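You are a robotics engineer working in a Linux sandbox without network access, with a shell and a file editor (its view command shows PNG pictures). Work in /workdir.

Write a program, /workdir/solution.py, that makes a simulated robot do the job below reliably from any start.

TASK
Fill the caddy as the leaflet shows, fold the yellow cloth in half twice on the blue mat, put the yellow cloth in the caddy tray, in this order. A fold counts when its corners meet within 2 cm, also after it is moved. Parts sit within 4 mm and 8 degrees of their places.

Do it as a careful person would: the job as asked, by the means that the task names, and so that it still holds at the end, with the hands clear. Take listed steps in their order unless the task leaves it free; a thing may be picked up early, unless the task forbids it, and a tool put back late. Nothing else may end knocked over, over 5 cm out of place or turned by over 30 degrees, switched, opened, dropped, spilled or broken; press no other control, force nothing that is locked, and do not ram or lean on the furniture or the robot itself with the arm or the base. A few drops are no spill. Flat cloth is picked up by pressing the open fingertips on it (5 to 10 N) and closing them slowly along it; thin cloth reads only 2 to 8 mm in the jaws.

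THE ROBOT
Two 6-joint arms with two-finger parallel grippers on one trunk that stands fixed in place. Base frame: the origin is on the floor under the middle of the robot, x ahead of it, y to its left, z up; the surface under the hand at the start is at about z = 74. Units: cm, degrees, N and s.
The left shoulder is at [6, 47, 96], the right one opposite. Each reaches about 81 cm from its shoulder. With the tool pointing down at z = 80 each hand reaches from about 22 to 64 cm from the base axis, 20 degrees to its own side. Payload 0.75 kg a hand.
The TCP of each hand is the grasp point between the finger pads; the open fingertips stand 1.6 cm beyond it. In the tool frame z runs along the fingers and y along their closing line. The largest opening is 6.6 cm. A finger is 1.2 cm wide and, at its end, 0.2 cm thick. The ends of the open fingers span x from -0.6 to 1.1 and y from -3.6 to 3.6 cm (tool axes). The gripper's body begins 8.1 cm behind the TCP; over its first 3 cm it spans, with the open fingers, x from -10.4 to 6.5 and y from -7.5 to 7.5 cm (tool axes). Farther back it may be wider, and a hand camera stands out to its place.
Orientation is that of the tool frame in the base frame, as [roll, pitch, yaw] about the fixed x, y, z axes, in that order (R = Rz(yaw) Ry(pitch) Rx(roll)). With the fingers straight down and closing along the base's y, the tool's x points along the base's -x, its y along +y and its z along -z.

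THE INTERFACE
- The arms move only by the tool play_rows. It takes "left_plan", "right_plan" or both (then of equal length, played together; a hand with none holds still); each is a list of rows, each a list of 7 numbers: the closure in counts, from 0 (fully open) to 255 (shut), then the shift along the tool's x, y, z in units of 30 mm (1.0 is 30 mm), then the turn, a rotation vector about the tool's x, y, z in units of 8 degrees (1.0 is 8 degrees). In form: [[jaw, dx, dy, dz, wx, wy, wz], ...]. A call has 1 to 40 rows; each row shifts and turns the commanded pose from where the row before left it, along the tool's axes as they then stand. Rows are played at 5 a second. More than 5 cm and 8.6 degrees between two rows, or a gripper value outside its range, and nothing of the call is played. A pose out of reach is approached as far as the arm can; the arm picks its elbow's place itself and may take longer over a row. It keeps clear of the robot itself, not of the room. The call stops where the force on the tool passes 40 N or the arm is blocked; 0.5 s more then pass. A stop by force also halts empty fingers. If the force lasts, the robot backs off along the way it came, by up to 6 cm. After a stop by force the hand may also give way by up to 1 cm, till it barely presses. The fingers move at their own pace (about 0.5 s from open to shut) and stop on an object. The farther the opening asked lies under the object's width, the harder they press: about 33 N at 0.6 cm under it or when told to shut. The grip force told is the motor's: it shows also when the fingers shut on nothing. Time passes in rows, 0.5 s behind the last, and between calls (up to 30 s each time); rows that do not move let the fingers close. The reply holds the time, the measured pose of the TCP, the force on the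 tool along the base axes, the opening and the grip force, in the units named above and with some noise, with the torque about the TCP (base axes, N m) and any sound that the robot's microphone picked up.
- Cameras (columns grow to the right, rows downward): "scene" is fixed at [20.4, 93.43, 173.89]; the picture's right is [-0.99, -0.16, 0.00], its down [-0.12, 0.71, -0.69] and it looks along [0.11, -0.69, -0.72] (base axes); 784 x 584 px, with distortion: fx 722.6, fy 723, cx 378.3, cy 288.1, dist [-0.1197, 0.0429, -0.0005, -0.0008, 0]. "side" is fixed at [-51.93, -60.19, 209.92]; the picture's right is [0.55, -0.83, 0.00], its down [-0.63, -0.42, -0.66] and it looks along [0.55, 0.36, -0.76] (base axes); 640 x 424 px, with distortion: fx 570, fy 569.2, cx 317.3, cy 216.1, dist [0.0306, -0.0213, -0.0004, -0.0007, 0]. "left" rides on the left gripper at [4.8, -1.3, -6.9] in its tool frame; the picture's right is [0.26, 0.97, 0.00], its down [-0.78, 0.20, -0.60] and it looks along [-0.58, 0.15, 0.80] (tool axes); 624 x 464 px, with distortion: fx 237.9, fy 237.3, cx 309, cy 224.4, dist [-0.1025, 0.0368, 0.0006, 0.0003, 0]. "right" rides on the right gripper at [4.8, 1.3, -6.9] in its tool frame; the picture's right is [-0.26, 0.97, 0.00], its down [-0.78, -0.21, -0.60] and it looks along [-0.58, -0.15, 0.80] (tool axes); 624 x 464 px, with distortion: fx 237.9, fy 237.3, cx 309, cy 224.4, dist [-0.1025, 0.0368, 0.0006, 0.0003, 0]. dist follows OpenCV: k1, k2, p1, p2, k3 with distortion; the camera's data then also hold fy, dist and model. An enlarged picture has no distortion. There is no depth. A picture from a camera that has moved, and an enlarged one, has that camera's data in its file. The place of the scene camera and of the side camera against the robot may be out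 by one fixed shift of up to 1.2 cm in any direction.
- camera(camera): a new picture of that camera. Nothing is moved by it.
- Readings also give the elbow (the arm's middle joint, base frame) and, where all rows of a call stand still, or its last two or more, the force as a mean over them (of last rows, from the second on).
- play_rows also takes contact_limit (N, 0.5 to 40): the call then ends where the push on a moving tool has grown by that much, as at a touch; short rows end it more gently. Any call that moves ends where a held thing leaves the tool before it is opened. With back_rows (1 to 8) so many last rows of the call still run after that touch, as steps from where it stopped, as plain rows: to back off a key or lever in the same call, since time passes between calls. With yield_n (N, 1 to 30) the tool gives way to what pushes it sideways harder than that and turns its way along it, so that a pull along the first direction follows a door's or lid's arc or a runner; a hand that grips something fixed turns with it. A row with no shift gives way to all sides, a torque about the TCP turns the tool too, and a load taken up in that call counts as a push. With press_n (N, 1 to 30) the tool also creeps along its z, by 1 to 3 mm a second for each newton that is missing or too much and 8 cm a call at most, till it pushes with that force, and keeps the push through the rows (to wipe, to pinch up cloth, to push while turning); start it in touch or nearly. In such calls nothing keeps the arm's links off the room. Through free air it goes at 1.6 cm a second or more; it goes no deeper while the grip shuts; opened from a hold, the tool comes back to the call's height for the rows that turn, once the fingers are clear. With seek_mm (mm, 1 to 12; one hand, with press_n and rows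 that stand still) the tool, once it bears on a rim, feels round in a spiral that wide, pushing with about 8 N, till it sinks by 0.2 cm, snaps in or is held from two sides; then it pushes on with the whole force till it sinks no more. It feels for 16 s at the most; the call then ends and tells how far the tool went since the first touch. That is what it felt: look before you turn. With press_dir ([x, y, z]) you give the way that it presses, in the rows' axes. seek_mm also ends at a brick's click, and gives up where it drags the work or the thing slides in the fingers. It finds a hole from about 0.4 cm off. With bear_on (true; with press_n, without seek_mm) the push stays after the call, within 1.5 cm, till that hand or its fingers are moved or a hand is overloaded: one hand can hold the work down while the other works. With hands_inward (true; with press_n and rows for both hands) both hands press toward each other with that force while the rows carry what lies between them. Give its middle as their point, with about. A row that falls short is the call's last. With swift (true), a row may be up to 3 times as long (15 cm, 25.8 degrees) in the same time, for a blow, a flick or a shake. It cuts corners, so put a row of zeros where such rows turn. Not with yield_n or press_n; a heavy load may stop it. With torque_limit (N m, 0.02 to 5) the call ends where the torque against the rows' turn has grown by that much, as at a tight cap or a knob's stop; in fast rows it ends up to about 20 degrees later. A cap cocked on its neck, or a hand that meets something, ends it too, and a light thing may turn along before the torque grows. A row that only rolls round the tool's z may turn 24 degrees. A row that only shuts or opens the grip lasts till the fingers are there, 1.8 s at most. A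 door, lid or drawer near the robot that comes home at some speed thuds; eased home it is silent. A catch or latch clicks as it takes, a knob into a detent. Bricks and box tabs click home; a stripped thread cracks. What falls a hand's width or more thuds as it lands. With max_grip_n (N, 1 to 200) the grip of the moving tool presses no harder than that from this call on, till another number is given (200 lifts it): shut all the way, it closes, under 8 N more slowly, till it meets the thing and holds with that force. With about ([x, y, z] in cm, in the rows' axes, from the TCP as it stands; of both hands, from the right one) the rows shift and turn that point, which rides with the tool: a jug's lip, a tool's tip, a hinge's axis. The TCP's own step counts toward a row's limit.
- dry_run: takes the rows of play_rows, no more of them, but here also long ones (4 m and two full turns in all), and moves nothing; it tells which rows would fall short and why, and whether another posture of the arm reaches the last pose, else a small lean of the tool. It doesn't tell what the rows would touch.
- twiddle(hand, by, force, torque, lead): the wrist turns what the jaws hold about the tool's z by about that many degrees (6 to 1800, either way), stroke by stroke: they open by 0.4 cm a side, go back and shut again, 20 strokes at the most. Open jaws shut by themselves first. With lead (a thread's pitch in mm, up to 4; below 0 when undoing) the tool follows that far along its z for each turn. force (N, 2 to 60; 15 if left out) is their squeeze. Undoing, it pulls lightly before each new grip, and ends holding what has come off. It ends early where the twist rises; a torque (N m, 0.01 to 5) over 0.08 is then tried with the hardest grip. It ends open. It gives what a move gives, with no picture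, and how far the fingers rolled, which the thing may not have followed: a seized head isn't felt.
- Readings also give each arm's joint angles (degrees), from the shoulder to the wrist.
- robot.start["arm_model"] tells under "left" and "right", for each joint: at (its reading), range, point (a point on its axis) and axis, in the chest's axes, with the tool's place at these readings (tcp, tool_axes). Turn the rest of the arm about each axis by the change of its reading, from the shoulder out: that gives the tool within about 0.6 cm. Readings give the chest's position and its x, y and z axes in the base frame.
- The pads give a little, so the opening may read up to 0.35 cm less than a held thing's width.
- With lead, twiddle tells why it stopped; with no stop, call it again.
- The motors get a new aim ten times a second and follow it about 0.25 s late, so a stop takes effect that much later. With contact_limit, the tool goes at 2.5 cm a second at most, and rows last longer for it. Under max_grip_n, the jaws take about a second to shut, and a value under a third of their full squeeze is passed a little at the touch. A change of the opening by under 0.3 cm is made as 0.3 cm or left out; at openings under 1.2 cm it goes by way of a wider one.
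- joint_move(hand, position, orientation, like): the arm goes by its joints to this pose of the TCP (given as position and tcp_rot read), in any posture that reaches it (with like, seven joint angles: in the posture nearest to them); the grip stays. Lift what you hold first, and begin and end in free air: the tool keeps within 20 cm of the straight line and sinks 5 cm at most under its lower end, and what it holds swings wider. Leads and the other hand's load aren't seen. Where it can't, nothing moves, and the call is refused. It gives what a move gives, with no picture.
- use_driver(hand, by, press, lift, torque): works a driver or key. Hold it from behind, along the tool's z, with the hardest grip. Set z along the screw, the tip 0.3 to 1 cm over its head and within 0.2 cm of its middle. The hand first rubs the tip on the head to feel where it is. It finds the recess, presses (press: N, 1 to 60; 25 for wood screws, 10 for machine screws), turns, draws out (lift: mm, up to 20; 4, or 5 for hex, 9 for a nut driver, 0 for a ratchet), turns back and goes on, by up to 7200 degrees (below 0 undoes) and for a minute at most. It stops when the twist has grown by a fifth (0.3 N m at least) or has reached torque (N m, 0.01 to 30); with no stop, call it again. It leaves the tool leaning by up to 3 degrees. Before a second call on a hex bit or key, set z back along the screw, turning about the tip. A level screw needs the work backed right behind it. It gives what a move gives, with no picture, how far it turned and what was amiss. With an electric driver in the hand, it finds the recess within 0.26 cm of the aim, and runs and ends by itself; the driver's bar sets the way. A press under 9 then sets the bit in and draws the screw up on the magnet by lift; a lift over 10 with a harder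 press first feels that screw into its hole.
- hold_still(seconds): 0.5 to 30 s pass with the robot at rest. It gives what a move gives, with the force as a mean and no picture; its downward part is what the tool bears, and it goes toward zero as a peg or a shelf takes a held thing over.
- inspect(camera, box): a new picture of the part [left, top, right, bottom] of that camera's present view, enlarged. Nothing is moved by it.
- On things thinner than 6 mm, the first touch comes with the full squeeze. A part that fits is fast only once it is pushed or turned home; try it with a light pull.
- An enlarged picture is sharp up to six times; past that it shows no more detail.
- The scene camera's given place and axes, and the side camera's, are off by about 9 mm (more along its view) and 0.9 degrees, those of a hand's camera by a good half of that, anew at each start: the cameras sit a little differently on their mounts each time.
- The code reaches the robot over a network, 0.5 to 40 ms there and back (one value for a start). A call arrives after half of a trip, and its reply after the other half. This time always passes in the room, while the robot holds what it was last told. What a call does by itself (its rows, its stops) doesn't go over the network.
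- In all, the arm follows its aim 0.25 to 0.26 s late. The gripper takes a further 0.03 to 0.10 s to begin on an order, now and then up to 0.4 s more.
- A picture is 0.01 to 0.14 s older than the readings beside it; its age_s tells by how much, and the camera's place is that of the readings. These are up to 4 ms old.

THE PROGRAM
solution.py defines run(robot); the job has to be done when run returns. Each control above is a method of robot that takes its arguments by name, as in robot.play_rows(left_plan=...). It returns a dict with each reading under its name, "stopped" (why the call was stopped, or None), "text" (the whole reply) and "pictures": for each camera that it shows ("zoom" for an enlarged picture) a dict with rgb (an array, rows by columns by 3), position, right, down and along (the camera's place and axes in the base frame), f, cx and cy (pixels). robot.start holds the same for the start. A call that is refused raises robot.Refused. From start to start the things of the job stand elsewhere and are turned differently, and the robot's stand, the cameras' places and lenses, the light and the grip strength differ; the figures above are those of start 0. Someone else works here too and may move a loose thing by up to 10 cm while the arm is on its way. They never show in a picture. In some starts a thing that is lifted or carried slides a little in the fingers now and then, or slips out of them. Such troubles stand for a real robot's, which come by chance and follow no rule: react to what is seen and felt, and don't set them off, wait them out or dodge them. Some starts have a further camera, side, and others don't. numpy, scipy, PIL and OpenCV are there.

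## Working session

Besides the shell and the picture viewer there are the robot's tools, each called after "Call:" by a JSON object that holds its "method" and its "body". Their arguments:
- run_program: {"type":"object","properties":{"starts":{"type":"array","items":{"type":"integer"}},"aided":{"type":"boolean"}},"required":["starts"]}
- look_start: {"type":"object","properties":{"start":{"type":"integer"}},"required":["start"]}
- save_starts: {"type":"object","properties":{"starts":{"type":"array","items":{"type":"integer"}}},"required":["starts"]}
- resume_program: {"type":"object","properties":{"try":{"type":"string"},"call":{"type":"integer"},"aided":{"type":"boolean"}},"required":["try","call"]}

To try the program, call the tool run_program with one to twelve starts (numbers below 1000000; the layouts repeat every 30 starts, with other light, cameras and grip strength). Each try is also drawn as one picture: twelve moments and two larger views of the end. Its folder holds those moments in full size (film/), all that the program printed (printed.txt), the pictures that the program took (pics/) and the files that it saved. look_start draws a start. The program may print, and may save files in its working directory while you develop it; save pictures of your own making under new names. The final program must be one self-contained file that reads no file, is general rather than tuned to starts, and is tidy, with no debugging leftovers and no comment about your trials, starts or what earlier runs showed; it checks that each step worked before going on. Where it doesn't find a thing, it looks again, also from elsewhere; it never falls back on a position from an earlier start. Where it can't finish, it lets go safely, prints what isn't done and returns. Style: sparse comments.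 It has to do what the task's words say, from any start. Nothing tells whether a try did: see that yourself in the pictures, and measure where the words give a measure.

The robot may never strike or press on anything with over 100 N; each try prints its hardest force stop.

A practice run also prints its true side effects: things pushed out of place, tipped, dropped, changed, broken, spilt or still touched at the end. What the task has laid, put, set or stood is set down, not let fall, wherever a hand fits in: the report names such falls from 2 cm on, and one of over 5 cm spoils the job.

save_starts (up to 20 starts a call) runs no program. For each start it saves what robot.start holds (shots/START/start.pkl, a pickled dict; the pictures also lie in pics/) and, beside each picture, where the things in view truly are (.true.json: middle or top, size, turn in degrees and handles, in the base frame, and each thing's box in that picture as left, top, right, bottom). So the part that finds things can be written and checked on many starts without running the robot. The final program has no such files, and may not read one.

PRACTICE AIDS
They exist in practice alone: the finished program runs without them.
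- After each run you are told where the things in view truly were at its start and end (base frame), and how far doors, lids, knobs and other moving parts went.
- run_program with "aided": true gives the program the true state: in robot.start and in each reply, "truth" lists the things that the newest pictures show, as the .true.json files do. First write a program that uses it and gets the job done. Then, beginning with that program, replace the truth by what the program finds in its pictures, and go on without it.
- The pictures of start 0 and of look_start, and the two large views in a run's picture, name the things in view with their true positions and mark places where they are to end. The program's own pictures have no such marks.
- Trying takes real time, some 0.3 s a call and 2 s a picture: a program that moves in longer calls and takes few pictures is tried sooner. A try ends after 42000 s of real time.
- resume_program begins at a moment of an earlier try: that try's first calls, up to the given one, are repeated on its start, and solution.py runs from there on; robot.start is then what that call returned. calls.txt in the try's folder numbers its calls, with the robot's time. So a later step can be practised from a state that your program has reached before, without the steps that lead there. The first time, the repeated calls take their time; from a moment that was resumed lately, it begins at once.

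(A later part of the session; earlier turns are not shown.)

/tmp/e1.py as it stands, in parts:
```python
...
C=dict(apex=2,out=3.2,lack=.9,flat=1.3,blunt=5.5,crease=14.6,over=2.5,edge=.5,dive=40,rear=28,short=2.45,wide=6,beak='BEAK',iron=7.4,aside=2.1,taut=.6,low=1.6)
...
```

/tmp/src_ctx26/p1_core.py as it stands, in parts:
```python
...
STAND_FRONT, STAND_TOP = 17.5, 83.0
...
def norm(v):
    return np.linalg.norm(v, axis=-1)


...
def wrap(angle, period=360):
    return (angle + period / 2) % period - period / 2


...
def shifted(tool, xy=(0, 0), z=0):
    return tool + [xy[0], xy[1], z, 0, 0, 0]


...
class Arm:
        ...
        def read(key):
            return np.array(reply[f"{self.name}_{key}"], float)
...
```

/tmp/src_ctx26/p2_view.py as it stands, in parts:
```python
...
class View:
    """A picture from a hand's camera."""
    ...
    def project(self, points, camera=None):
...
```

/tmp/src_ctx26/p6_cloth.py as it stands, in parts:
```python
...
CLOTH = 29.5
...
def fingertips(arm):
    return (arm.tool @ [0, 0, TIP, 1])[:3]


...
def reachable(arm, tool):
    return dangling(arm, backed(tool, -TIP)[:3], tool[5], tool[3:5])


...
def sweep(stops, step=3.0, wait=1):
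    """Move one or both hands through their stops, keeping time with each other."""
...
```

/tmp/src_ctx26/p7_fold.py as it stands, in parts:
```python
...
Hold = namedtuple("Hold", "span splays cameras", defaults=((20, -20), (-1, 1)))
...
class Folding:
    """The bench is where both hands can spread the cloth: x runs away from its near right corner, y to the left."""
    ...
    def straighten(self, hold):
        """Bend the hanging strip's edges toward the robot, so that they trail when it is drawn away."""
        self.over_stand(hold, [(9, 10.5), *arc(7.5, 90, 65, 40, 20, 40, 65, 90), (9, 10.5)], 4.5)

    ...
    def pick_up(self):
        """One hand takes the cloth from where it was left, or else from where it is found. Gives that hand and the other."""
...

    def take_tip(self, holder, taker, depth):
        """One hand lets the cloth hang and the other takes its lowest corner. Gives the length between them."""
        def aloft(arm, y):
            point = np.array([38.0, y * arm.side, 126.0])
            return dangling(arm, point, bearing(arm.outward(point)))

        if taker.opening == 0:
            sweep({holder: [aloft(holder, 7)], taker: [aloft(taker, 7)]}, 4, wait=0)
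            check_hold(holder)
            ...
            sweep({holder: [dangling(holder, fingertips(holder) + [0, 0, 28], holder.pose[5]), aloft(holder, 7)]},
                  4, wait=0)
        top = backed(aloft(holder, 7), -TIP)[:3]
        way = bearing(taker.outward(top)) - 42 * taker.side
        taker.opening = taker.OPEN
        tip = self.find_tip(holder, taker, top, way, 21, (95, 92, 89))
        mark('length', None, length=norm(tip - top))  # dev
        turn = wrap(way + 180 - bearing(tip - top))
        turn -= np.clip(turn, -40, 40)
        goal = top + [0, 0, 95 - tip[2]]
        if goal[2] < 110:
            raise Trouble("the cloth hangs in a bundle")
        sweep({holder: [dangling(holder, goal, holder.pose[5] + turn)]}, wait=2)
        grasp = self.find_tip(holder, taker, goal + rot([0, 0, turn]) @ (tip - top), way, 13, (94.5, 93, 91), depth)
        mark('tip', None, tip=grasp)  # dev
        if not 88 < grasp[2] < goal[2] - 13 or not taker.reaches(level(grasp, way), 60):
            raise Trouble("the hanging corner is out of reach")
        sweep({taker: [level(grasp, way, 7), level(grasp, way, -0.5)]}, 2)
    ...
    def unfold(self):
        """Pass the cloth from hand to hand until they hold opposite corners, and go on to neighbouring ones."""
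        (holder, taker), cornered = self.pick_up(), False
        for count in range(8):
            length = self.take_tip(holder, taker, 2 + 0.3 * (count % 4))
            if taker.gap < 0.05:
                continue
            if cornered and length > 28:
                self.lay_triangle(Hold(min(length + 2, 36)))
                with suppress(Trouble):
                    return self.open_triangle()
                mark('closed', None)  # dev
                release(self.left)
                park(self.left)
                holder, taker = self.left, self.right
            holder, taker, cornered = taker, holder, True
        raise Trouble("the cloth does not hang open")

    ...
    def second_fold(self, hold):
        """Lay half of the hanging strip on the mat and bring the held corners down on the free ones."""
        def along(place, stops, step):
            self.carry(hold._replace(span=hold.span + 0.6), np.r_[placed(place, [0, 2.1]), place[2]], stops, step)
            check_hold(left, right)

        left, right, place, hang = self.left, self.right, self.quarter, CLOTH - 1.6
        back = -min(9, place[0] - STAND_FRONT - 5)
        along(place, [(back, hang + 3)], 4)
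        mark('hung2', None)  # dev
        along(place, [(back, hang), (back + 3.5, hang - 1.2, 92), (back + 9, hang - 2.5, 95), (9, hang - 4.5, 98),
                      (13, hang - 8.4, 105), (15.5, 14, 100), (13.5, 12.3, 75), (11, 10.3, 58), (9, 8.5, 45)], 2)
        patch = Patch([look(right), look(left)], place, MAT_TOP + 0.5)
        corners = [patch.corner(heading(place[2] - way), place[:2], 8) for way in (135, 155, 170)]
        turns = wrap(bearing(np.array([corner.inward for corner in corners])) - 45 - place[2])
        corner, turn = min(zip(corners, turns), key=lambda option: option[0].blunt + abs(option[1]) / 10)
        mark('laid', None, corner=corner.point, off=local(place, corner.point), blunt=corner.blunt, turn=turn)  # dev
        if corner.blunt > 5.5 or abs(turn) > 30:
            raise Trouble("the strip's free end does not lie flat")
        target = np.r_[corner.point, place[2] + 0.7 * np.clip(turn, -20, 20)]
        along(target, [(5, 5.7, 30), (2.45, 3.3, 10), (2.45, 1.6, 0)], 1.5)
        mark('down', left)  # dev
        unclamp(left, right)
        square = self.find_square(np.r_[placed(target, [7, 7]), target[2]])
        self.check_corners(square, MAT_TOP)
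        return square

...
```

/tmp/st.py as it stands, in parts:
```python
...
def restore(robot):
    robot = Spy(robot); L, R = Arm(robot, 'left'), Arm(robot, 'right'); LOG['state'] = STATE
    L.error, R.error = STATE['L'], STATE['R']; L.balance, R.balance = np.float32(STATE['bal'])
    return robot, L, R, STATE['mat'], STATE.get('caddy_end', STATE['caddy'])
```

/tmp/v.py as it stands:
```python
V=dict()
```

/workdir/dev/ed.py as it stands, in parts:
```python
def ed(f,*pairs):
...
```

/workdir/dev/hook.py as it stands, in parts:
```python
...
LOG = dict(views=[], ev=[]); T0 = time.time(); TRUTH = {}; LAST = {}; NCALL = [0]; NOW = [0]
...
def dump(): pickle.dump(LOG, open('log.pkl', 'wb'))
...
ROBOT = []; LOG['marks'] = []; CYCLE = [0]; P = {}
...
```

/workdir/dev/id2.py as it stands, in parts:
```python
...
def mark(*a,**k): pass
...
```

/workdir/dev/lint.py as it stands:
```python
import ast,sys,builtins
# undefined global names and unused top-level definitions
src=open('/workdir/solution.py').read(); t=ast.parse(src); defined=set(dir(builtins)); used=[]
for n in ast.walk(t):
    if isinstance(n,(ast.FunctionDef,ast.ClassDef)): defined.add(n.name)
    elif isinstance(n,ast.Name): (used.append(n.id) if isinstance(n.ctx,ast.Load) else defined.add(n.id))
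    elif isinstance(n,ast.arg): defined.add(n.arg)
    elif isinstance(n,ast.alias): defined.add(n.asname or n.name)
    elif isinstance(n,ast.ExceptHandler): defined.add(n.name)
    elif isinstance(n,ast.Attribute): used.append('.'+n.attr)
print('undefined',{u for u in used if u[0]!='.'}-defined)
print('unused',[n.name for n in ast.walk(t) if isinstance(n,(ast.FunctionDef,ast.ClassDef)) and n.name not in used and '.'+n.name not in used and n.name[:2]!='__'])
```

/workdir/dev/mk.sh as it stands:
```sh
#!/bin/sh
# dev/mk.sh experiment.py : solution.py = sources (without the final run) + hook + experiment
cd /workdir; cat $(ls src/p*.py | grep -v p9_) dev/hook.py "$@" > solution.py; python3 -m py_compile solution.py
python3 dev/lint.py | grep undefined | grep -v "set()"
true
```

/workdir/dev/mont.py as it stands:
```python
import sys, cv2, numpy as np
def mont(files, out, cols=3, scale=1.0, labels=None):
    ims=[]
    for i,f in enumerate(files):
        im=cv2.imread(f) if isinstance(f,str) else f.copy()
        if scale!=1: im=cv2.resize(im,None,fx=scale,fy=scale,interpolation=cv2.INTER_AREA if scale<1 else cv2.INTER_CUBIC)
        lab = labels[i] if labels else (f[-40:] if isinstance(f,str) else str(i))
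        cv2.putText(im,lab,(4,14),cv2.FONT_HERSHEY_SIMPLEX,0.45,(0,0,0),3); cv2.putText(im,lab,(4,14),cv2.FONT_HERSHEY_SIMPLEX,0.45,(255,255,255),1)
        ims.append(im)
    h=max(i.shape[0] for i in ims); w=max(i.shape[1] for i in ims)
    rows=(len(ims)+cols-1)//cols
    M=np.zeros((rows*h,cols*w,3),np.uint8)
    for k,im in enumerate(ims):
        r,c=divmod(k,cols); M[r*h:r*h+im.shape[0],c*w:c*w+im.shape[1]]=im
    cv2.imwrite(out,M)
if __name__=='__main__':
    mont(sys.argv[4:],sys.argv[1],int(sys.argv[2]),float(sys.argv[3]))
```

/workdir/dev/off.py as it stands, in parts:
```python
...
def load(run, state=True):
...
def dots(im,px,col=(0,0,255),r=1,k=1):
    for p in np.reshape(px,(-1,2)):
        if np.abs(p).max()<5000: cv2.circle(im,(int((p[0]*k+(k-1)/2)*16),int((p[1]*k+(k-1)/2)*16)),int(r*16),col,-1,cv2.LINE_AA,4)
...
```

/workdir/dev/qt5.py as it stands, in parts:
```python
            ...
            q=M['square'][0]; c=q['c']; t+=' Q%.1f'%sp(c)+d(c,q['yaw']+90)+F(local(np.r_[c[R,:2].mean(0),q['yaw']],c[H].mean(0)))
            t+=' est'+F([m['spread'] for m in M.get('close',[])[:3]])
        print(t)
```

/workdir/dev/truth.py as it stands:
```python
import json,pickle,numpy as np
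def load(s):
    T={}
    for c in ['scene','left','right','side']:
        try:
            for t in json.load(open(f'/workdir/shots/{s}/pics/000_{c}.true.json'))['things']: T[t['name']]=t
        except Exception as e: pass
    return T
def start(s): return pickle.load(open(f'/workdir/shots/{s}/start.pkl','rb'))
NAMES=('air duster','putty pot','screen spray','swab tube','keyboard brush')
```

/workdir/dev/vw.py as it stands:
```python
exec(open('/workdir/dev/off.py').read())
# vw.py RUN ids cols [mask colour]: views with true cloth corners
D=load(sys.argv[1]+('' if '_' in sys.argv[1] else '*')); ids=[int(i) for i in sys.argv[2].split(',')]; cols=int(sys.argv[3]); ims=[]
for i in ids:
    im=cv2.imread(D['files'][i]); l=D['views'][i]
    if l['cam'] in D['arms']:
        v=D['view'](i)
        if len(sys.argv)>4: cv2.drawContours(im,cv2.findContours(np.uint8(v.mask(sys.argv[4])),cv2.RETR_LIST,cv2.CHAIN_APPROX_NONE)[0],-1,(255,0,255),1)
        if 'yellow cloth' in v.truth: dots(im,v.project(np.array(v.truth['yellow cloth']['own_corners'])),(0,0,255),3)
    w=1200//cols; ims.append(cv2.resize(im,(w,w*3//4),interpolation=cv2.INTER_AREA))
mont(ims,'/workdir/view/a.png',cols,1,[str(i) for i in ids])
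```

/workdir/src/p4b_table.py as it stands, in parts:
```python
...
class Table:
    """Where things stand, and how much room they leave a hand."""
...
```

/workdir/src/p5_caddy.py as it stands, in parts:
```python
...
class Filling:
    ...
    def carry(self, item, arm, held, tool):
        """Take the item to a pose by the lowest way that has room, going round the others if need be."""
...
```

```bash
cd /workdir && sed -i "s/m\['spread'\] for/m.get('spread',0) for/" dev/qt5.py; python3 dev/qt5.py 138 140 | sed 's/ est(0.0 0.0 0.0)//; s/ est()//; s/0\././g; s/-\.0/0/g'
```

```text
131.1 h(1.5 -.6 .3)(3.5 -1.0 -1.9) L(.4 -.8 -.2)(-1.2 -.6 -.7) S(.9 -.5 -.5)(-1.1 -.7 -1.0) Q2.1(.3 .2 .2)(-.3 -.9 -.4)(1.1 -1.0)
132.1 h(.4 .2 .1)(1.4 .3 .0) L(.3 .0 -.2)(.5 .2 -.4) S(.9 -.1 -.2)(.1 .3 -.4) Q1.3(-.1 -.7 .1)(-.2 -.2 -.1)(.6 -.5)
135.1 h(1.9 -.1 .0)(.3 -.2 .3) L(.3 -.3 -.6)(.8 .0 -.1) S(.8 .1 -.5)(1.1 .2 -.2) Q1.5(.4 .1 .1)(.2 -1.2 -.2)(.6 .6)
139.1 h(1.2 -.3 -.1)(.6 -.3 .2) L(.4 -.4 -.3)(.5 -.3 -.7) S(.7 .0 -.5)(.2 -.3 -.7) Q1.9(1.0 .1 .2)(-.1 -.9 -.3)(1.1 -.4)
14.1 h(1.3 .3 .3)(1.1 -.2 -.1) L(.5 .2 -.2)(.3 -.1 -.4) S(.6 .2 -.1)(.3 .1 -.4)
141.1 h(2.3 -.4 -.5)(.4 -.3 .8) L(-.1 -.5 -1.2)(1.5 -.1 -.1) S(.4 -.2 -1.4)(.7 -.5 -.2) Q2.9(-.7 .7 1.1)(-.1 -1.0 -.2)(2.0 .1)
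148.3 h(4.0 1.8 1.4)(2.2 1.0 -.8) L(1.1 .5 .0)(-.2 .6 -1.3) S(2.3 1.1 .0)(.4 .3 -.9)
149.1 h(-.7 1.4 -.8)(2.9 1.9 -.6) L(-.7 1.6 .4)(.6 2.5 -1.8) S(-1.3 1.3 1.3)(-.4 2.8 -1.8) Q4.8(-1.0 -2.3 -.9)(-.8 -4.4 -1.6)(-.9 -.3)
15.1 h(1.4 .6 -.1)(2.7 .5 -.1) L(.1 .4 -.7)(.3 .5 -.3) S(.5 .5 -.7)(.1 .3 -.4) Q2.0(.1 -.7 .7)(-.3 -.1 -.1)(.3 -1.6)
15.2 h(.8 -.5 .3)(.9 -.6 -.2) L(.5 -.5 -.1)(.3 -.1 -.5) S(.7 -.3 -.2)(.7 .3 -.7) Q1.2(.0 -.3 .2)(-.5 -.9 -.6)(.4 -.2)
158.1 h(2.5 .1 .6)(4.0 .5 .1) L(.7 .2 -.3)(.7 .6 -.2) S(1.2 .4 -.3)(1.2 .5 -.1) Q2.2(.9 -1.7 .3)(.4 -1.1 .0)(.5 .4)
173.1 h(1.0 .4 .1)(2.8 .7 -.1) L(.7 .2 -.1)(.5 .5 .0) S(.9 .5 -.4)(.3 .7 .0) Q.9(.4 -.8 .1)(-.3 -.2 -.1)(.1 .1)
173.2 h(.3 -.2 .0)(4.8 .5 -.5) L(.7 -.1 -.2)(1.2 .1 -1.0) S(.5 -.1 -.2)(.2 .2 -1.1)
181.1 h(1.0 .9 -.2)(2.4 .8 .0) L(.1 .8 -.6)(.8 .8 .0) S(.6 .6 -.3)(.4 .6 -.3) Q1.4(.2 -1.0 .4)(-.2 -.3 -.1)(-.6 -.5) est(1.0 1.0 1.1)
181.2 h(1.6 .2 -.2)(1.5 .7 -.1) L(.5 .2 -.9)(.7 .5 -.3) S(3.0 1.4 -.4)(3.4 .6 -.3) Q4.5(3.5 -2.5 1.4)(2.5 -.3 .0)(-.2 .3) est(3.9 .7 2.9)
182.1 h(.6 .2 -.1)(1.6 1.0 -.1) L(.4 .3 -.4)(.5 .4 -1.1) S(1.0 .5 -.4)(.9 .5 -1.3) Q1.6(.8 -.7 .2)(.1 -.8 -.5)(.1 .8) est(1.7 1.6 2.5)
182.2 h(3.7 .3 -2.1)(1.7 .6 -.2) L(-1.2 .2 -.1)(.7 .3 -.3) S(-1.5 .1 -.1)(.3 .6 -.5) Q1.9(-1.4 -1.2 .3)(0 -.5 .0)(.3 -.3) est(2.0 2.1 1.8)
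183.1 h(1.7 -.4 -.2)(1.8 -.4 .1) L(.1 -.5 -.6)(1.1 0 -.3) S(.5 -.4 -1.1)(.2 -.5 -.3) Q1.6(.2 .1 .6)(-.3 -1.0 -.1)(-.8 .2) est(.6 .6 .7)
185.1 h(3.7 -.2 -.7)(.7 -.2 .1) L(.1 -.1 -1.1)(.8 0 .0) S(.2 .2 -2.5)(.5 -.1 .0) Q2.9(.6 .3 .8)(-.9 -1.0 .5)(1.2 -1.4) est(3.1 2.8 2.4)
185.3 h(1.1 -.5 -.1)(1.1 .1 -.4) L(.2 -.5 -1.0)(.7 .1 -.9) S(.7 -.3 -1.2)(1.3 -1.5 -1.2) Q.9(.2 0 .5)(-.3 -.7 -.1)(-.3 -.6) est(.6 .6 .7)
187.2 h(1.6 -.1 .1)(.9 -.2 .0) L(.7 -.5 -.3)(.5 -.1 -.2) S(.8 .3 -1.3)(.6 -.1 -.2) Q2.0(.2 -.2 .4)(-.2 -1.3 .0)(-1.1 -.4) est(.6 .6 .6)
189.1 h(3.6 -1.0 -1.0)(2.9 -1.2 -1.6) L(-.3 -.9 -1.3)(-.9 -.8 .2) S(.1 -.2 -2.8)(-.9 -.9 .3) Q2.0(.5 .0 1.0)(-.6 -1.2 .0)(.7 -.4) est(2.3 2.7 2.3)
189.2 h(5.5 -.7 .3)(4.6 2.5 -1.4) L(.1 .0 -.3)(-1.2 .3 -.2) S(-1.0 -.1 -.4)(-1.8 .5 -.2) Q3.8(-1.5 -.1 .7)(-3.1 0 -.2)(1.4 -1.0)
19.1 h(.0 -.2 -.5)(1.8 .0 -1.1) L(-.7 -.1 -.2)(-.5 .4 -1.6) S(-.5 .1 -.1)(-.5 .5 -1.6) Q2.3(-.5 -1.1 .2)(1.3 .1 -.5)(.8 -.5) est(1.5 2.0 1.6)
192.1 h(2.9 -1.5 1.6)(2.1 -.7 .1) L(3.1 -1.0 -1.1)(1.4 -.9 -.3) S(3.2 -.3 -1.8)(1.3 -1.1 -.2) Q19.0(15.4 -5.0 2.2)(8.8 -4.1 -.2)(3.2 5.1)
192.2 h(4.3 1.6 -1.9)(.1 1.6 .0) L(-1.9 1.2 -.1)(.6 1.6 .1) S(-1.4 1.4 .6)(1.3 1.9 .8) Q2.8(-1.8 -1.6 -.5)(1.1 1.5 .4)(.6 1.0) est(3.7 3.9 2.6)
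193.1 h(.1 0 -.3)(1.5 .3 -.1) L(.2 .1 -.1)(.5 .4 -.9) S(.7 -.1 -.1)(.3 .1 -.6) Q1.6(.5 -.2 .5)(-.2 -.4 -.1)(-1.1 .3) est(.8 .8 .8)
194.1 h(3.6 -.2 .1)(1.1 -.2 .0) L(1.2 -.4 -.1)(.8 -.3 .0) S(2.5 .9 -1.2)(2.9 .0 .0) Q2.7(.5 -1.3 1.1)(2.3 -1.4 .0)(-.2 -.4) est(4.5 4.3 2.6)
199.1 h(1.8 .1 -.1)(2.6 .4 -.3) L(.3 .1 -.1)(.5 .3 -.4) S(.7 .5 -.4)(.5 .3 -1.3) Q.9(.4 -.3 .3)(0 -.5 -.2)(.2 .1) est(1.0 1.0 1.1)
```

```bash
cd /workdir && cat dev/mv.py; cat > dev/zs.py <<'E'
exec(open('/workdir/dev/off.py').read())
# zs.py RUN cols half start.cycle:tag[:index] ... : crops round the cloth
ims=[];lab=[];C={}; h=int(sys.argv[3])
for a in sys.argv[4:]:
    sc,tag,*k=a.split(':'); s,cyc=sc.split('.'); D=C.get(s) or C.setdefault(s,load('%s_start%s'%(sys.argv[1],s)))
    m=[m for m in D['marks'] if m['tag']==tag and m['cycle']==int(cyc)][int(k[0]) if k else -1]; i=m['view']; im=cv2.imread(D['files'][i]); l=D['views'][i]
    if l['cam'] in('scene','side'):
        v=View(D['arms']['left'],dict(l['pic'],rgb=im)); px=v.project(m['c'],v.reading); c=np.int32(np.clip(px.mean(0),h,v.size-h))
        im=cv2.resize(im[c[1]-h:c[1]+h,c[0]-h:c[0]+h],(400,400),interpolation=cv2.INTER_CUBIC); dots(im,px-c+h,(0,0,255),2,200/h)
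    else: im=cv2.resize(im[:,80:544] if im.shape[1]==624 else im,(400,400))
    ims.append(im); lab.append(a)
mont(ims,'/workdir/view/a.png',int(sys.argv[2]),min(1,3.2/int(sys.argv[2])),lab)
E
python3 dev/zs.py 140 4 110 181.2:lay1 181.2:strip 194.1:lay1 194.1:strip 185.1:strip 189.1:strip 193.1:strip 199.1:strip
```

```text
# dev/mv.py RUN cols start:ids ...  several starts in one picture
import sys,subprocess,cv2,numpy as np
sys.path.insert(0,'/workdir/dev')
tiles=[]; cols=int(sys.argv[2])
for a in sys.argv[3:]:
    s,ids=a.split(':'); subprocess.run(['python3','dev/vw.py','%s_start%s'%(sys.argv[1],s),ids,str(cols)]); im=cv2.imread('view/a.png'); n=len(ids.split(',')); r=-(-n//cols); h=im.shape[0]//r; w=im.shape[1]//cols
    tiles+=[im[i//cols*h:i//cols*h+h,i%cols*w:i%cols*w+w] for i in range(n)]
tiles+=[0*tiles[0]]*(-len(tiles)%cols)
cv2.imwrite('view/a.png',np.vstack([np.hstack(tiles[i:i+cols]) for i in range(0,len(tiles),cols)]))
```

View /workdir/view/a.png

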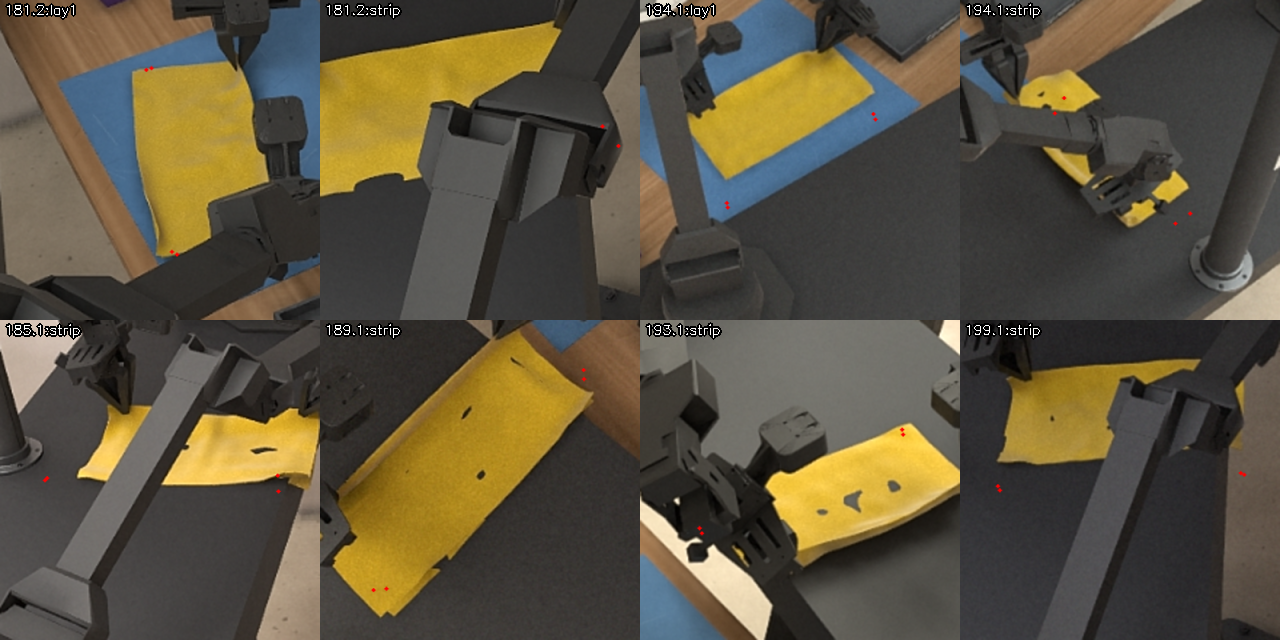

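```bash
cd /workdir && python3 - <<'E'
exec(open('/workdir/dev/off.py').read())
for s,c in (190,2),(194,2):
    M=[m for m in pickle.load(open('/workdir/runs/140_start%d/log.pkl'%s,'rb'))['marks'] if m['cycle']==c]
    for m in M:
        if m['tag'] in('stretched','tail','landed','end','shut','short'): print(s,m['view'],m['tag'],*[np.round(m[k],1) for k in ('span','hangs','y','out','droop','gap','slant') if k in m],m['c'].round(0).astype(int).tolist() if m['tag']=='landed' else '')
# catches: which true corner is nearest to the taker, its distance, gap
for r in 138,140:
  for run in sorted(glob.glob('/workdir/runs/%d_start*'%r)):
    M=pickle.load(open(run+'/log.pkl','rb'))['marks']
    for c in range(1,5):
        t=[]
        for m in M:
            if m['cycle']==c and m['tag']=='length': L=m['length']
            if m['cycle']==c and m['tag']=='caught':
                p=(m[m['arm']]['tool']@[0,0,.8,1])[:3]; d=norm(m['c']-p); t.append('%d:%.0f/%.0f/%.0f'%(d.argmin(),d.min(),L,m['gap']))
        if len(t)>3: print(run[-3:],c,*t)
E
```

```text
190 174 stretched 22.9 
190 177 tail 21.7 [19.8 23.6] 
190 178 landed [[20, 16, 83], [-2, 15, 85], [3, -12, 87], [15, -11, 83]]
190 180 end -10.9 0.8 0.0 15 
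190 180 shut 0.0 
190 182 end -10.9 0.8 0.0 15 
190 182 shut 0.0 
190 184 end -10.8 1.0 0.0 15 
190 184 shut 0.0 
194 164 stretched 26.6 
194 167 tail 25.3 [24.2 27. ] 
194 168 landed [[-7, 18, 87], [19, 18, 81], [20, -12, 83], [-3, -10, 88]]
194 170 end -11.8 2.5 1.0 0 
194 170 shut 1.9 
194 172 end 17.6 2.6 1.9 15 
194 172 shut 1.9 
194 173 stretched 26.1 
194 176 tail 24.8 [27.  27.4] 
194 177 landed [[20, 18, 82], [-7, 16, 89], [-6, -12, 88], [18, -12, 81]]
194 179 end -11.5 1.3 1.9 0 
194 179 shut 0.0 
194 181 end -11.5 1.4 1.8 0 
194 181 shut 0.0 
194 183 end -11.5 1.7 1.5 0 
194 183 shut 0.0 
139 1 0:3/24/2 2:2/35/2 2:3/35/0 2:4/37/2
148 2 2:3/22/2 3:9/27/0 3:10/27/0 3:10/28/0 3:11/28/0 3:10/27/0 3:10/28/0 3:10/28/0
154 3 3:3/34/0 3:3/33/0 3:4/33/0 3:4/35/6 1:2/32/2
158 1 2:2/25/1 0:2/36/2 0:4/37/2 0:4/36/2
181 2 3:3/34/0 3:3/34/2 1:4/33/0 1:4/34/0 1:1/34/2
185 2 2:3/20/2 0:11/27/3 3:2/26/3 1:10/26/3 3:3/25/3 0:8/27/3 2:3/27/2 1:8/32/0
187 1 1:4/33/0 1:4/32/0 1:4/32/0 1:4/32/0 1:4/32/0 1:4/32/0 1:4/32/0 1:4/32/0
189 1 1:3/30/0 1:3/32/0 1:3/32/0 1:3/32/0 1:2/32/0 1:2/32/1 3:2/31/2
190 1 1:3/31/2 3:4/34/0 3:3/35/0 3:3/34/1
192 2 3:7/28/0 3:8/26/0 3:8/26/0 3:8/27/0 2:6/26/2 1:3/26/8 3:3/34/2
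194 2 3:1/26/2 1:9/27/2 2:2/28/2 1:4/33/2
```

```bash
cd /workdir && python3 - <<'E'
exec(open('/workdir/dev/off.py').read())
for r in 138,140:
  for run in sorted(glob.glob('/workdir/runs/%d_start*'%r)):
    M=pickle.load(open(run+'/log.pkl','rb'))['marks']
    tip=lambda m,a:(m[a]['tool']@[0,0,1.6,1])[:3]
    for m in M:
        if m['tag']=='hung1': h=m
        if m['tag']=='lay1': l=m
        if m['tag']=='strip':
            o=np.argsort(-m['c'][:,0]); P=[sorted(p,key=lambda k:m['c'][k,2]) for p in (o[:2],o[2:])]
            print(run[-3:],m['cycle'],'hang',*[np.round(tip(h,a)[2]-h['c'][p,2],1) for a,p in zip(('right','left'),P)],'L',*[np.round(norm(tip(l,a)-l['c'][p]),1) for a,p in zip(('right','left'),P)],'S',*[np.round(norm(tip(m,a)-m['c'][p]),1) for a,p in zip(('right','left'),P)],'z',*[round(tip(m,a)[2]-83,1) for a in ('right','left')],'x %.1f'%tip(m,'right')[0],l['call'])
E
```

```text
131 1 hang [13.9 14.2] [12.8 10.9] L [13.4 13.7] [12. 11.] S [13.5 14.1] [12.4 11.4] z 3.1 3.2 x 17.3 445
132 1 hang [13.8 13.9] [13.4 13.4] L [13.8 14.1] [14.2 14.6] S [12.  12.7] [13.1 13. ] z 3.2 3.2 x 18.1 494
135 1 hang [14. 14.] [13.1 13.4] L [12.2 12.4] [11.9 12.7] S [12.9 13.5] [11.6 12.5] z 3.3 3.1 x 16.7 452
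139 1 hang [14.1 14. ] [13.4 13.6] L [12.6 12.9] [12.8 13.4] S [13.  13.5] [13.1 13.2] z 3.0 3.2 x 17.0 521
140 1 hang [13.8 14.1] [13.5 13.4] L [12.9 13.4] [12.5 12.8] S [12.8 13.3] [13.  13.2] z 3.4 3.1 x 17.0 428
141 1 hang [13.8 13.3] [12.2 13. ] L [13.3 13.1] [12.  13.5] S [12.6 12.5] [12.3 13. ] z 3.3 3.2 x 17.4 483
148 3 hang [13.6 12.2] [13.6 12.8] L [13.1 11.9] [14.1 13.7] S [13.5 11.2] [12.7 12.8] z 3.4 3.3 x 17.3 709
149 1 hang [12.1 12.9] [13.3 12.7] L [12.1 12.2] [11.7 11.7] S [12.  12.4] [11.9 10.8] z 3.0 3.0 x 17.1 739
150 1 hang [14.1 14. ] [13.6 13.5] L [13.7 13.9] [13.  13.2] S [13.2 13.6] [13. 13.] z 3.1 3.1 x 17.4 387
150 2 hang [13.7 14. ] [13.2 13. ] L [13.5 13.8] [12.7 12.9] S [12.9 13.5] [12.5 13. ] z 3.4 2.9 x 17.8 678
158 1 hang [13.2 13.8] [13.3 13.4] L [12.6 13.3] [13.1 13.6] S [11.7 12.9] [12.  12.9] z 3.1 3.2 x 17.2 739
173 1 hang [14.  14.1] [13.2 13.3] L [12.8 13.6] [13.6 13.2] S [12.3 13.1] [12.4 12.3] z 3.3 2.9 x 17.3 408
173 2 hang [14.1 14.1] [13.  12.5] L [12.8 13.4] [12.4 13.5] S [12.8 13.2] [12.  11.9] z 3.4 3.2 x 17.5 713
181 1 hang [14.1 13.9] [13.4 13.4] L [13.5 13.7] [13.  13.4] S [12.7 13.4] [12.7 12.9] z 3.5 3.1 x 17.3 450
181 2 hang [14.1 13.9] [13.4 13.3] L [13.2 13.7] [12.9 13.4] S [10.7 13.3] [10.1 13.1] z 3.2 3.0 x 17.4 833
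182 1 hang [14.  13.9] [13.3 13.2] L [14.1 14.5] [13.8 14.1] S [12.2 13.1] [12.4 12.8] z 2.5 3.0 x 18.2 449
182 2 hang [13.7 11.6] [13.4 13.2] L [13.8 12.7] [13.2 13.8] S [12.8 11.4] [12. 12.] z 2.5 3.1 x 18.4 677
183 1 hang [13.9 13.7] [13.2 13.3] L [12.8 12.7] [12.6 13.7] S [13.2 13.3] [13.  13.2] z 3.1 2.8 x 17.4 458
185 1 hang [13.9 13.2] [13.1 13.2] L [13.3 13.3] [12.8 13.6] S [12.6 12.3] [12.6 13.1] z 3.2 2.9 x 17.1 467
185 3 hang [13.7 13.6] [13.5 13.1] L [13.2 13.3] [12.9 13.5] S [12.5 12.8] [11.4 12.7] z 3.0 3.2 x 17.2 917
187 2 hang [13.8 13.9] [13.4 13.4] L [13.7 14.3] [14.  14.5] S [12.2 12.5] [12.5 13. ] z 3.2 3.1 x 18.2 574
189 1 hang [14.1 13.1] [11.5 13.1] L [13.7 13.2] [11.9 12.5] S [12.6 12. ] [11.9 12.4] z 3.1 3.0 x 17.6 524
189 2 hang [12.4 12.7] [12.4 11. ] L [12.7 12.8] [12.2 11. ] S [13.4 12.3] [13.3 11.4] z 3.5 3.0 x 17.5 793
190 1 hang [13.2 12.7] [13.4 12.3] L [13.1 12.4] [12.9 12.3] S [12.5 12.1] [12.4 11.5] z 3.1 3.1 x 17.7 515
192 1 hang [11.9 13.5] [13.3 13.4] L [11.2 13.9] [13.4 14.8] S [10.8 12.9] [12.1 13.5] z 3.3 3.0 x 18.3 507
192 2 hang [11.7 13.6] [13.2 13.2] L [13.  14.4] [14.3 14. ] S [12.  12.7] [12.9 12. ] z 3.4 3.3 x 18.3 861
193 1 hang [14.1 13.8] [13.4 13.3] L [13.5 13.7] [12.9 13.2] S [12.9 13.5] [12.9 13.1] z 3.6 3.1 x 17.4 409
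194 1 hang [13.6 13.7] [13.2 13.2] L [12.2 13.2] [13.6 12.8] S [10.6 12.4] [13.3 10.6] z 3.2 2.9 x 17.7 403
199 1 hang [14.1 14. ] [13.5 13.2] L [12.6 12.9] [12.5 12.8] S [12.6 13.2] [12.4 12.6] z 3.2 3.2 x 16.9 461
```

```bash
cd /workdir && cat > /tmp/e.py <<'E'
import sys; sys.path.insert(0,'/workdir/dev')
from ed import ed
ed('src/p7_fold.py',
'(2.45, 3.3, 10), (2.45, 1.6, 0)','(2.7, 3.3, 10), (2.7, 1.6, 0)',
'def take_tip(self, holder, taker, depth):','def take_tip(self, holder, taker, depth, twist):',
'''        turn -= np.clip(turn, -40, 40)
''','''        turn = np.clip(wrap(turn - np.clip(turn, -40, 40) + twist), -140, 140)
''',
'''        (holder, taker), cornered = self.pick_up(), False
        for count in range(8):
            length = self.take_tip(holder, taker, 2 + 0.3 * (count % 4))
            if taker.gap < 0.05:
                continue
''','''        (holder, taker), cornered, misses = self.pick_up(), False, 0
        for count in range(8):
            length = self.take_tip(holder, taker, 2 + 0.3 * (count % 4), (0, 60, -60)[misses % 3])
            misses = misses + 1 if taker.gap < 0.05 else 0
            if misses:
                continue
''')
E
python3 /tmp/e.py; cat dev/state.py dev/v.sh; cat dev/y2.py | head -40
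```

```text
import sys,pickle,glob,numpy as np
S=pickle.load(open(glob.glob('/workdir/runs/'+sys.argv[1])[0]+'/log.pkl','rb'))['state']
print('STATE = {'+', '.join('%r: np.array(%r)'%(k,np.asarray(v,float).round(4).tolist()) for k,v in S.items())+'}')
print('''def restore(robot):
    robot = Spy(robot); L, R = Arm(robot, 'left'), Arm(robot, 'right'); LOG['state'] = STATE
    L.error, R.error = STATE['L'], STATE['R']; L.balance, R.balance = np.float32(STATE['bal'])
    return robot, L, R, STATE['mat'], STATE.get('caddy_end', STATE['caddy'])''')
#!/bin/sh
# dev/v.sh experiment.py "k=v, ..."
cd /workdir; echo "V=dict($2)" > /tmp/v.py; dev/mk.sh ${3:-dev/st55.py} dev/rs.py dev/cy.py /tmp/v.py $1
import traceback
def run(robot):
    robot = Spy(robot); L, R = Arm(robot, 'left'), Arm(robot, 'right'); ROBOT[:] = robot, L, R
    try:
        s = survey_table(robot, L, R); table = Table(s)
        LOG['state'] = dict(L=L.error, R=R.error, mat=s.mat, caddy=s.caddy, bal=(L.balance, R.balance))
        F = Folding(table); F.unfold()
    except Exception: print(traceback.format_exc()[-600:])
    finally: dump(); print('t', NOW[0], round(time.time() - T0))
```

```bash
cd /workdir && python3 dev/state.py 140_start194 > dev/st194.py; python3 - <<'E'
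import pickle
M=pickle.load(open('/workdir/runs/140_start194/log.pkl','rb'))['marks']
print([(m['tag'],m.get('leans'),m.get('x')) for m in M if m['tag'] in('hung1','brink')])
E
cat > dev/z1.py <<'E'
import traceback
SHOTS = {'a', 'b', 'strip'}
def run(robot):
    robot, L, R, mat, caddy = restore(robot); ROBOT[:] = robot, L, R
    t = Table.__new__(Table); t.left, t.right, t.mat, t.caddy = L, R, mat, caddy; t.places = {}
    F = Folding.__new__(Folding); F.table, F.left, F.right = t, L, R
    hold = Hold(CLOTH - 5.9, V['leans']); out = V['out']
    def say(tag):
        mark(tag); c = LOG['marks'][-1]['c']
        print(tag, *[np.round(p - min((fingertips(R), fingertips(L)), key=lambda f: norm(f - p)), 1) for p in c])
    try:
        sweep({arm: [reachable(arm, shifted(arm.pose, z=z)) for z in (6, 16)] for arm in (R, L)}, 2); say('a')
        if V['straighten']: F.straighten(hold); say('b')
        turns = np.array([(9, -12, 0, V['z']), (7, -13, 30, V['z']), (3, -14, 60, V['z'])] + [(out, 8 + y, 90, z) for y, z in V['landing']])
        F.carry(hold, turns[:, :3] + [STAND_FRONT, 0, 0], turns[:, 2:] * [0, 1], 3, STAND_TOP); say('strip')
    except Exception: print(traceback.format_exc()[-600:])
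    dump()
E
```

```text
[('brink', None, np.float64(0.10000000000000142)), ('brink', None, np.float64(0.0)), ('hung1', [np.float64(38.00934500689159), np.float64(-9.21662411549636)], None)]
```

```bash
cd /workdir && echo "V=dict(leans=[38.0,-9.2],out=-0.1,straighten=1,z=15,landing=LANDING)" > /tmp/v.py; dev/mk.sh dev/st194.py /tmp/v.py dev/z1.py
```

```text
undefined {'failed', 'begin'}
```

Call:
{"method": "resume_program", "body": {"try": "140_start194", "call": 403, "aided": true}}

```text
start 194: the program ran to its end; ended at 685 s after 6 calls; force stops 0; side effects: screen cloth is still touched; picture: runs/142_start194/film.png
truly, at the start (base frame, cm): air duster middle [30.4, -9.6, 79.9], turned -81.0 degrees; putty pot middle [26.7, -3.1, 76.8], turned -28.0 degrees; screen spray middle [29.3, -28.3, 79.3], turned -131.0 degrees; swab tube middle [27.0, -22.2, 78.0], turned -55.0 degrees; keyboard brush middle [32.9, -21.9, 77.8], turned 143.0 degrees; yellow cloth middle [37.7, 17.7, 76.0], its own corners [[26.6, 17.3, 74.7], [31.1, 14.5, 74.3], [45.2, 9.0, 74.4], [41.8, 31.8, 74.4]], 32% lying open; blue mat top [38.1, 21.5, 74.2], turned -79.0 degrees; caddy tray top [46.7, -12.5, 74.4], turned -79.0 degrees; caddy middle [49.6, -12.0, 75.5], turned -79.0 degrees
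truly, at the end (base frame, cm): air duster middle [57.0, -3.4, 80.3], turned -78.0 degrees; putty pot middle [57.8, -8.7, 77.2], turned -69.0 degrees; screen spray middle [58.6, -13.4, 79.7], turned -143.0 degrees; swab tube middle [59.2, -17.8, 78.4], turned -25.0 degrees; keyboard brush middle [59.9, -21.5, 78.2], turned -166.0 degrees; yellow cloth middle [5.6, 2.8, 83.8], its own corners [[20.1, -2.9, 81.6], [19.8, -3.4, 82.0], [-8.9, -4.5, 83.5], [-8.8, -4.3, 83.4]], 46% lying open; blue mat top [38.1, 21.5, 74.2], turned -79.0 degrees; caddy tray top [45.1, -14.1, 74.4], turned -81.0 degrees; caddy middle [48.0, -13.6, 75.5], turned -81.0 degrees
truly, parts that move: white spares box right front ear turns from 90 (shut) to 0 (open) degrees: -0 at the start, -0 to -0 on the way, -0 at the end; white spares box right side turns from 90 (shut) to 0 (open) degrees: 0 at the start, 0 to 0 on the way, 0 at the end; white spares box right lid wing turns from 90 (shut) to 0 (open) degrees: 0 at the start, 0 to 0 on the way, 0 at the end; white spares box right back ear turns from 90 (shut) to 0 (open) degrees: 0 at the start, 0 to 0 on the way, 0 at the end; white spares box front wall turns from 90 (shut) to 0 (open) degrees: -0 at the start, -0 to -0 on the way, -0 at the end; white spares box wall top turns from 90 (shut) to 0 (open) degrees: -0 at the start, -0 to -0 on the way, -0 at the end; white spares box inner wall turns from 90 (shut) to 0 (open) degrees: 0 at the start, 0 to 0 on the way, 0 at the end
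a [ -1.2  -2.7 -13.6] [ -2.1  -2.1 -13.7] [ -2.5   3.4 -13. ] [ -1.3   3.3 -13.1]
b [  0.5  -3.1 -13.7] [ -1.7  -2.6 -13.6] [ -1.3   2.6 -13.4] [ -1.2   2.3 -13.4]
strip [  2.4 -11.   -4.6] [  2.1 -11.5  -4.2] [ -3.1 -12.6  -2.7] [ -3.  -12.4  -2.8]
```

```bash
cd /workdir && echo "V=dict(leans=[38.0,-9.2],out=-0.1,straighten=1,z=15.5,landing=[(-23, 15), (-22, 13.9), (-17, 12.7), (-12, 10.6), (-6, 4.5), (-2.5, 2), (0, 1.5)])" > /tmp/v.py; dev/mk.sh dev/st194.py /tmp/v.py dev/z1.py
```

```text
undefined {'begin', 'failed'}
```

Call:
{"method": "resume_program", "body": {"try": "140_start194", "call": 403, "aided": true}}

```text
start 194: the program ran to its end; ended at 684 s after 6 calls; force stops 0; side effects: screen cloth is still touched; picture: runs/143_start194/film.png
truly, at the start (base frame, cm): air duster middle [30.4, -9.6, 79.9], turned -81.0 degrees; putty pot middle [26.7, -3.1, 76.8], turned -28.0 degrees; screen spray middle [29.3, -28.3, 79.3], turned -131.0 degrees; swab tube middle [27.0, -22.2, 78.0], turned -55.0 degrees; keyboard brush middle [32.9, -21.9, 77.8], turned 143.0 degrees; yellow cloth middle [37.7, 17.7, 76.0], its own corners [[26.6, 17.3, 74.7], [31.1, 14.5, 74.3], [45.2, 9.0, 74.4], [41.8, 31.8, 74.4]], 32% lying open; blue mat top [38.1, 21.5, 74.2], turned -79.0 degrees; caddy tray top [46.7, -12.5, 74.4], turned -79.0 degrees; caddy middle [49.6, -12.0, 75.5], turned -79.0 degrees
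truly, at the end (base frame, cm): air duster middle [57.0, -3.4, 80.3], turned -78.0 degrees; putty pot middle [57.8, -8.7, 77.2], turned -69.0 degrees; screen spray middle [58.6, -13.4, 79.7], turned -143.0 degrees; swab tube middle [59.2, -17.8, 78.4], turned -25.0 degrees; keyboard brush middle [59.9, -21.5, 78.2], turned -166.0 degrees; yellow cloth middle [5.7, 2.7, 83.8], its own corners [[20.4, -3.0, 81.8], [20.0, -3.4, 82.1], [-8.8, -4.6, 83.5], [-8.7, -4.4, 83.4]], 46% lying open; blue mat top [38.1, 21.5, 74.2], turned -79.0 degrees; caddy tray top [45.1, -14.1, 74.4], turned -81.0 degrees; caddy middle [48.0, -13.6, 75.5], turned -81.0 degrees
truly, parts that move: white spares box right back ear turns from 90 (shut) to 0 (open) degrees: 0 at the start, 0 to 0 on the way, 0 at the end; white spares box right side turns from 90 (shut) to 0 (open) degrees: 0 at the start, 0 to 0 on the way, 0 at the end; white spares box right lid wing turns from 90 (shut) to 0 (open) degrees: 0 at the start, 0 to 0 on the way, 0 at the end; white spares box right front ear turns from 90 (shut) to 0 (open) degrees: -0 at the start, -0 to -0 on the way, -0 at the end
a [ -1.2  -2.7 -13.6] [ -2.   -2.2 -13.7] [ -2.5   3.5 -13. ] [ -1.3   3.4 -13.1]
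b [  0.4  -3.1 -13.7] [ -1.7  -2.7 -13.6] [ -1.5   2.6 -13.4] [ -1.1   2.4 -13.3]
strip [  2.8 -11.   -4.5] [  2.4 -11.4  -4.2] [ -3.1 -12.7  -2.4] [ -3.  -12.5  -2.5]
```

```bash
cd /workdir && sed -i "s/        mark(tag); c = /        if tag != 'strip' and not V.get('say'): return\n        mark(tag); c = /" dev/z1.py; echo "V=dict(leans=[38.0,-9.2],out=-0.1,straighten=1,z=15,landing=LANDING)" > /tmp/v.py; dev/mk.sh dev/st194.py /tmp/v.py dev/z1.py
```

```text
undefined {'failed', 'begin'}
```

Call:
{"method": "resume_program", "body": {"try": "140_start194", "call": 403, "aided": true}}

```text
start 194: the program ran to its end; ended at 684 s after 4 calls; force stops 0; side effects: screen cloth is still touched; picture: runs/144_start194/film.png
truly, at the start (base frame, cm): air duster middle [30.4, -9.6, 79.9], turned -81.0 degrees; putty pot middle [26.7, -3.1, 76.8], turned -28.0 degrees; screen spray middle [29.3, -28.3, 79.3], turned -131.0 degrees; swab tube middle [27.0, -22.2, 78.0], turned -55.0 degrees; keyboard brush middle [32.9, -21.9, 77.8], turned 143.0 degrees; yellow cloth middle [37.7, 17.7, 76.0], its own corners [[26.6, 17.3, 74.7], [31.1, 14.5, 74.3], [45.2, 9.0, 74.4], [41.8, 31.8, 74.4]], 32% lying open; blue mat top [38.1, 21.5, 74.2], turned -79.0 degrees; caddy tray top [46.7, -12.5, 74.4], turned -79.0 degrees; caddy middle [49.6, -12.0, 75.5], turned -79.0 degrees
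truly, at the end (base frame, cm): air duster middle [57.0, -3.4, 80.3], turned -78.0 degrees; putty pot middle [57.8, -8.7, 77.2], turned -69.0 degrees; screen spray middle [58.6, -13.4, 79.7], turned -143.0 degrees; swab tube middle [59.2, -17.8, 78.4], turned -25.0 degrees; keyboard brush middle [59.9, -21.5, 78.2], turned -166.0 degrees; yellow cloth middle [5.6, 2.7, 83.8], its own corners [[20.3, -2.9, 81.6], [19.9, -3.4, 82.0], [-8.8, -4.6, 83.5], [-8.7, -4.4, 83.4]], 46% lying open; blue mat top [38.1, 21.5, 74.2], turned -79.0 degrees; caddy tray top [45.1, -14.1, 74.4], turned -81.0 degrees; caddy middle [48.0, -13.6, 75.5], turned -81.0 degrees
truly, parts that move: white spares box right back ear turns from 90 (shut) to 0 (open) degrees: 0 at the start, 0 to 0 on the way, 0 at the end; white spares box right side turns from 90 (shut) to 0 (open) degrees: 0 at the start, 0 to 0 on the way, 0 at the end; white spares box right lid wing turns from 90 (shut) to 0 (open) degrees: 0 at the start, 0 to 0 on the way, 0 at the end; white spares box right front ear turns from 90 (shut) to 0 (open) degrees: -0 at the start, -0 to -0 on the way, -0 at the end
strip [  2.7 -11.   -4.7] [  2.3 -11.5  -4.3] [ -3.  -12.7  -2.7] [ -2.9 -12.5  -2.8]
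```

```bash
cd /workdir && echo "V=dict(leans=[38.0,-9.2],out=-0.1,straighten=0,z=15.5,landing=[(-23, 15), (-22, 13.8), (-17.5, 12.3), (-12, 10.6), (-6, 4.5), (-2.5, 2), (0, 1.5)])" > /tmp/v.py; dev/mk.sh dev/st194.py /tmp/v.py dev/z1.py
```

```text
undefined {'failed', 'begin'}
```

Call:
{"method": "resume_program", "body": {"try": "140_start194", "call": 403, "aided": true}}

```text
start 194: the program ran to its end; ended at 682 s after 3 calls; force stops 0; side effects: screen cloth is still touched; picture: runs/145_start194/film.png
truly, at the start (base frame, cm): air duster middle [30.4, -9.6, 79.9], turned -81.0 degrees; putty pot middle [26.7, -3.1, 76.8], turned -28.0 degrees; screen spray middle [29.3, -28.3, 79.3], turned -131.0 degrees; swab tube middle [27.0, -22.2, 78.0], turned -55.0 degrees; keyboard brush middle [32.9, -21.9, 77.8], turned 143.0 degrees; yellow cloth middle [37.7, 17.7, 76.0], its own corners [[26.6, 17.3, 74.7], [31.1, 14.5, 74.3], [45.2, 9.0, 74.4], [41.8, 31.8, 74.4]], 32% lying open; blue mat top [38.1, 21.5, 74.2], turned -79.0 degrees; caddy tray top [46.7, -12.5, 74.4], turned -79.0 degrees; caddy middle [49.6, -12.0, 75.5], turned -79.0 degrees
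truly, at the end (base frame, cm): air duster middle [57.0, -3.4, 80.3], turned -78.0 degrees; putty pot middle [57.8, -8.7, 77.2], turned -69.0 degrees; screen spray middle [58.6, -13.4, 79.7], turned -143.0 degrees; swab tube middle [59.2, -17.8, 78.4], turned -25.0 degrees; keyboard brush middle [59.9, -21.5, 78.2], turned -166.0 degrees; yellow cloth middle [6.0, 2.9, 83.8], its own corners [[21.1, -2.5, 82.0], [20.7, -2.8, 82.3], [-8.2, -4.7, 83.5], [-8.2, -4.6, 83.4]], 46% lying open; blue mat top [38.1, 21.5, 74.2], turned -79.0 degrees; caddy tray top [45.1, -14.1, 74.4], turned -81.0 degrees; caddy middle [48.0, -13.6, 75.5], turned -81.0 degrees
truly, parts that move: white spares box right back ear turns from 90 (shut) to 0 (open) degrees: 0 at the start, 0 to 0 on the way, 0 at the end; white spares box right side turns from 90 (shut) to 0 (open) degrees: 0 at the start, 0 to 0 on the way, 0 at the end; white spares box right lid wing turns from 90 (shut) to 0 (open) degrees: 0 at the start, 0 to 0 on the way, 0 at the end; white spares box right front ear turns from 90 (shut) to 0 (open) degrees: -0 at the start, -0 to -0 on the way, -0 at the end
strip [  3.4 -10.8  -4.9] [  3.  -11.1  -4.7] [ -2.7 -12.8  -1.8] [ -2.7 -12.7  -1.9]
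```

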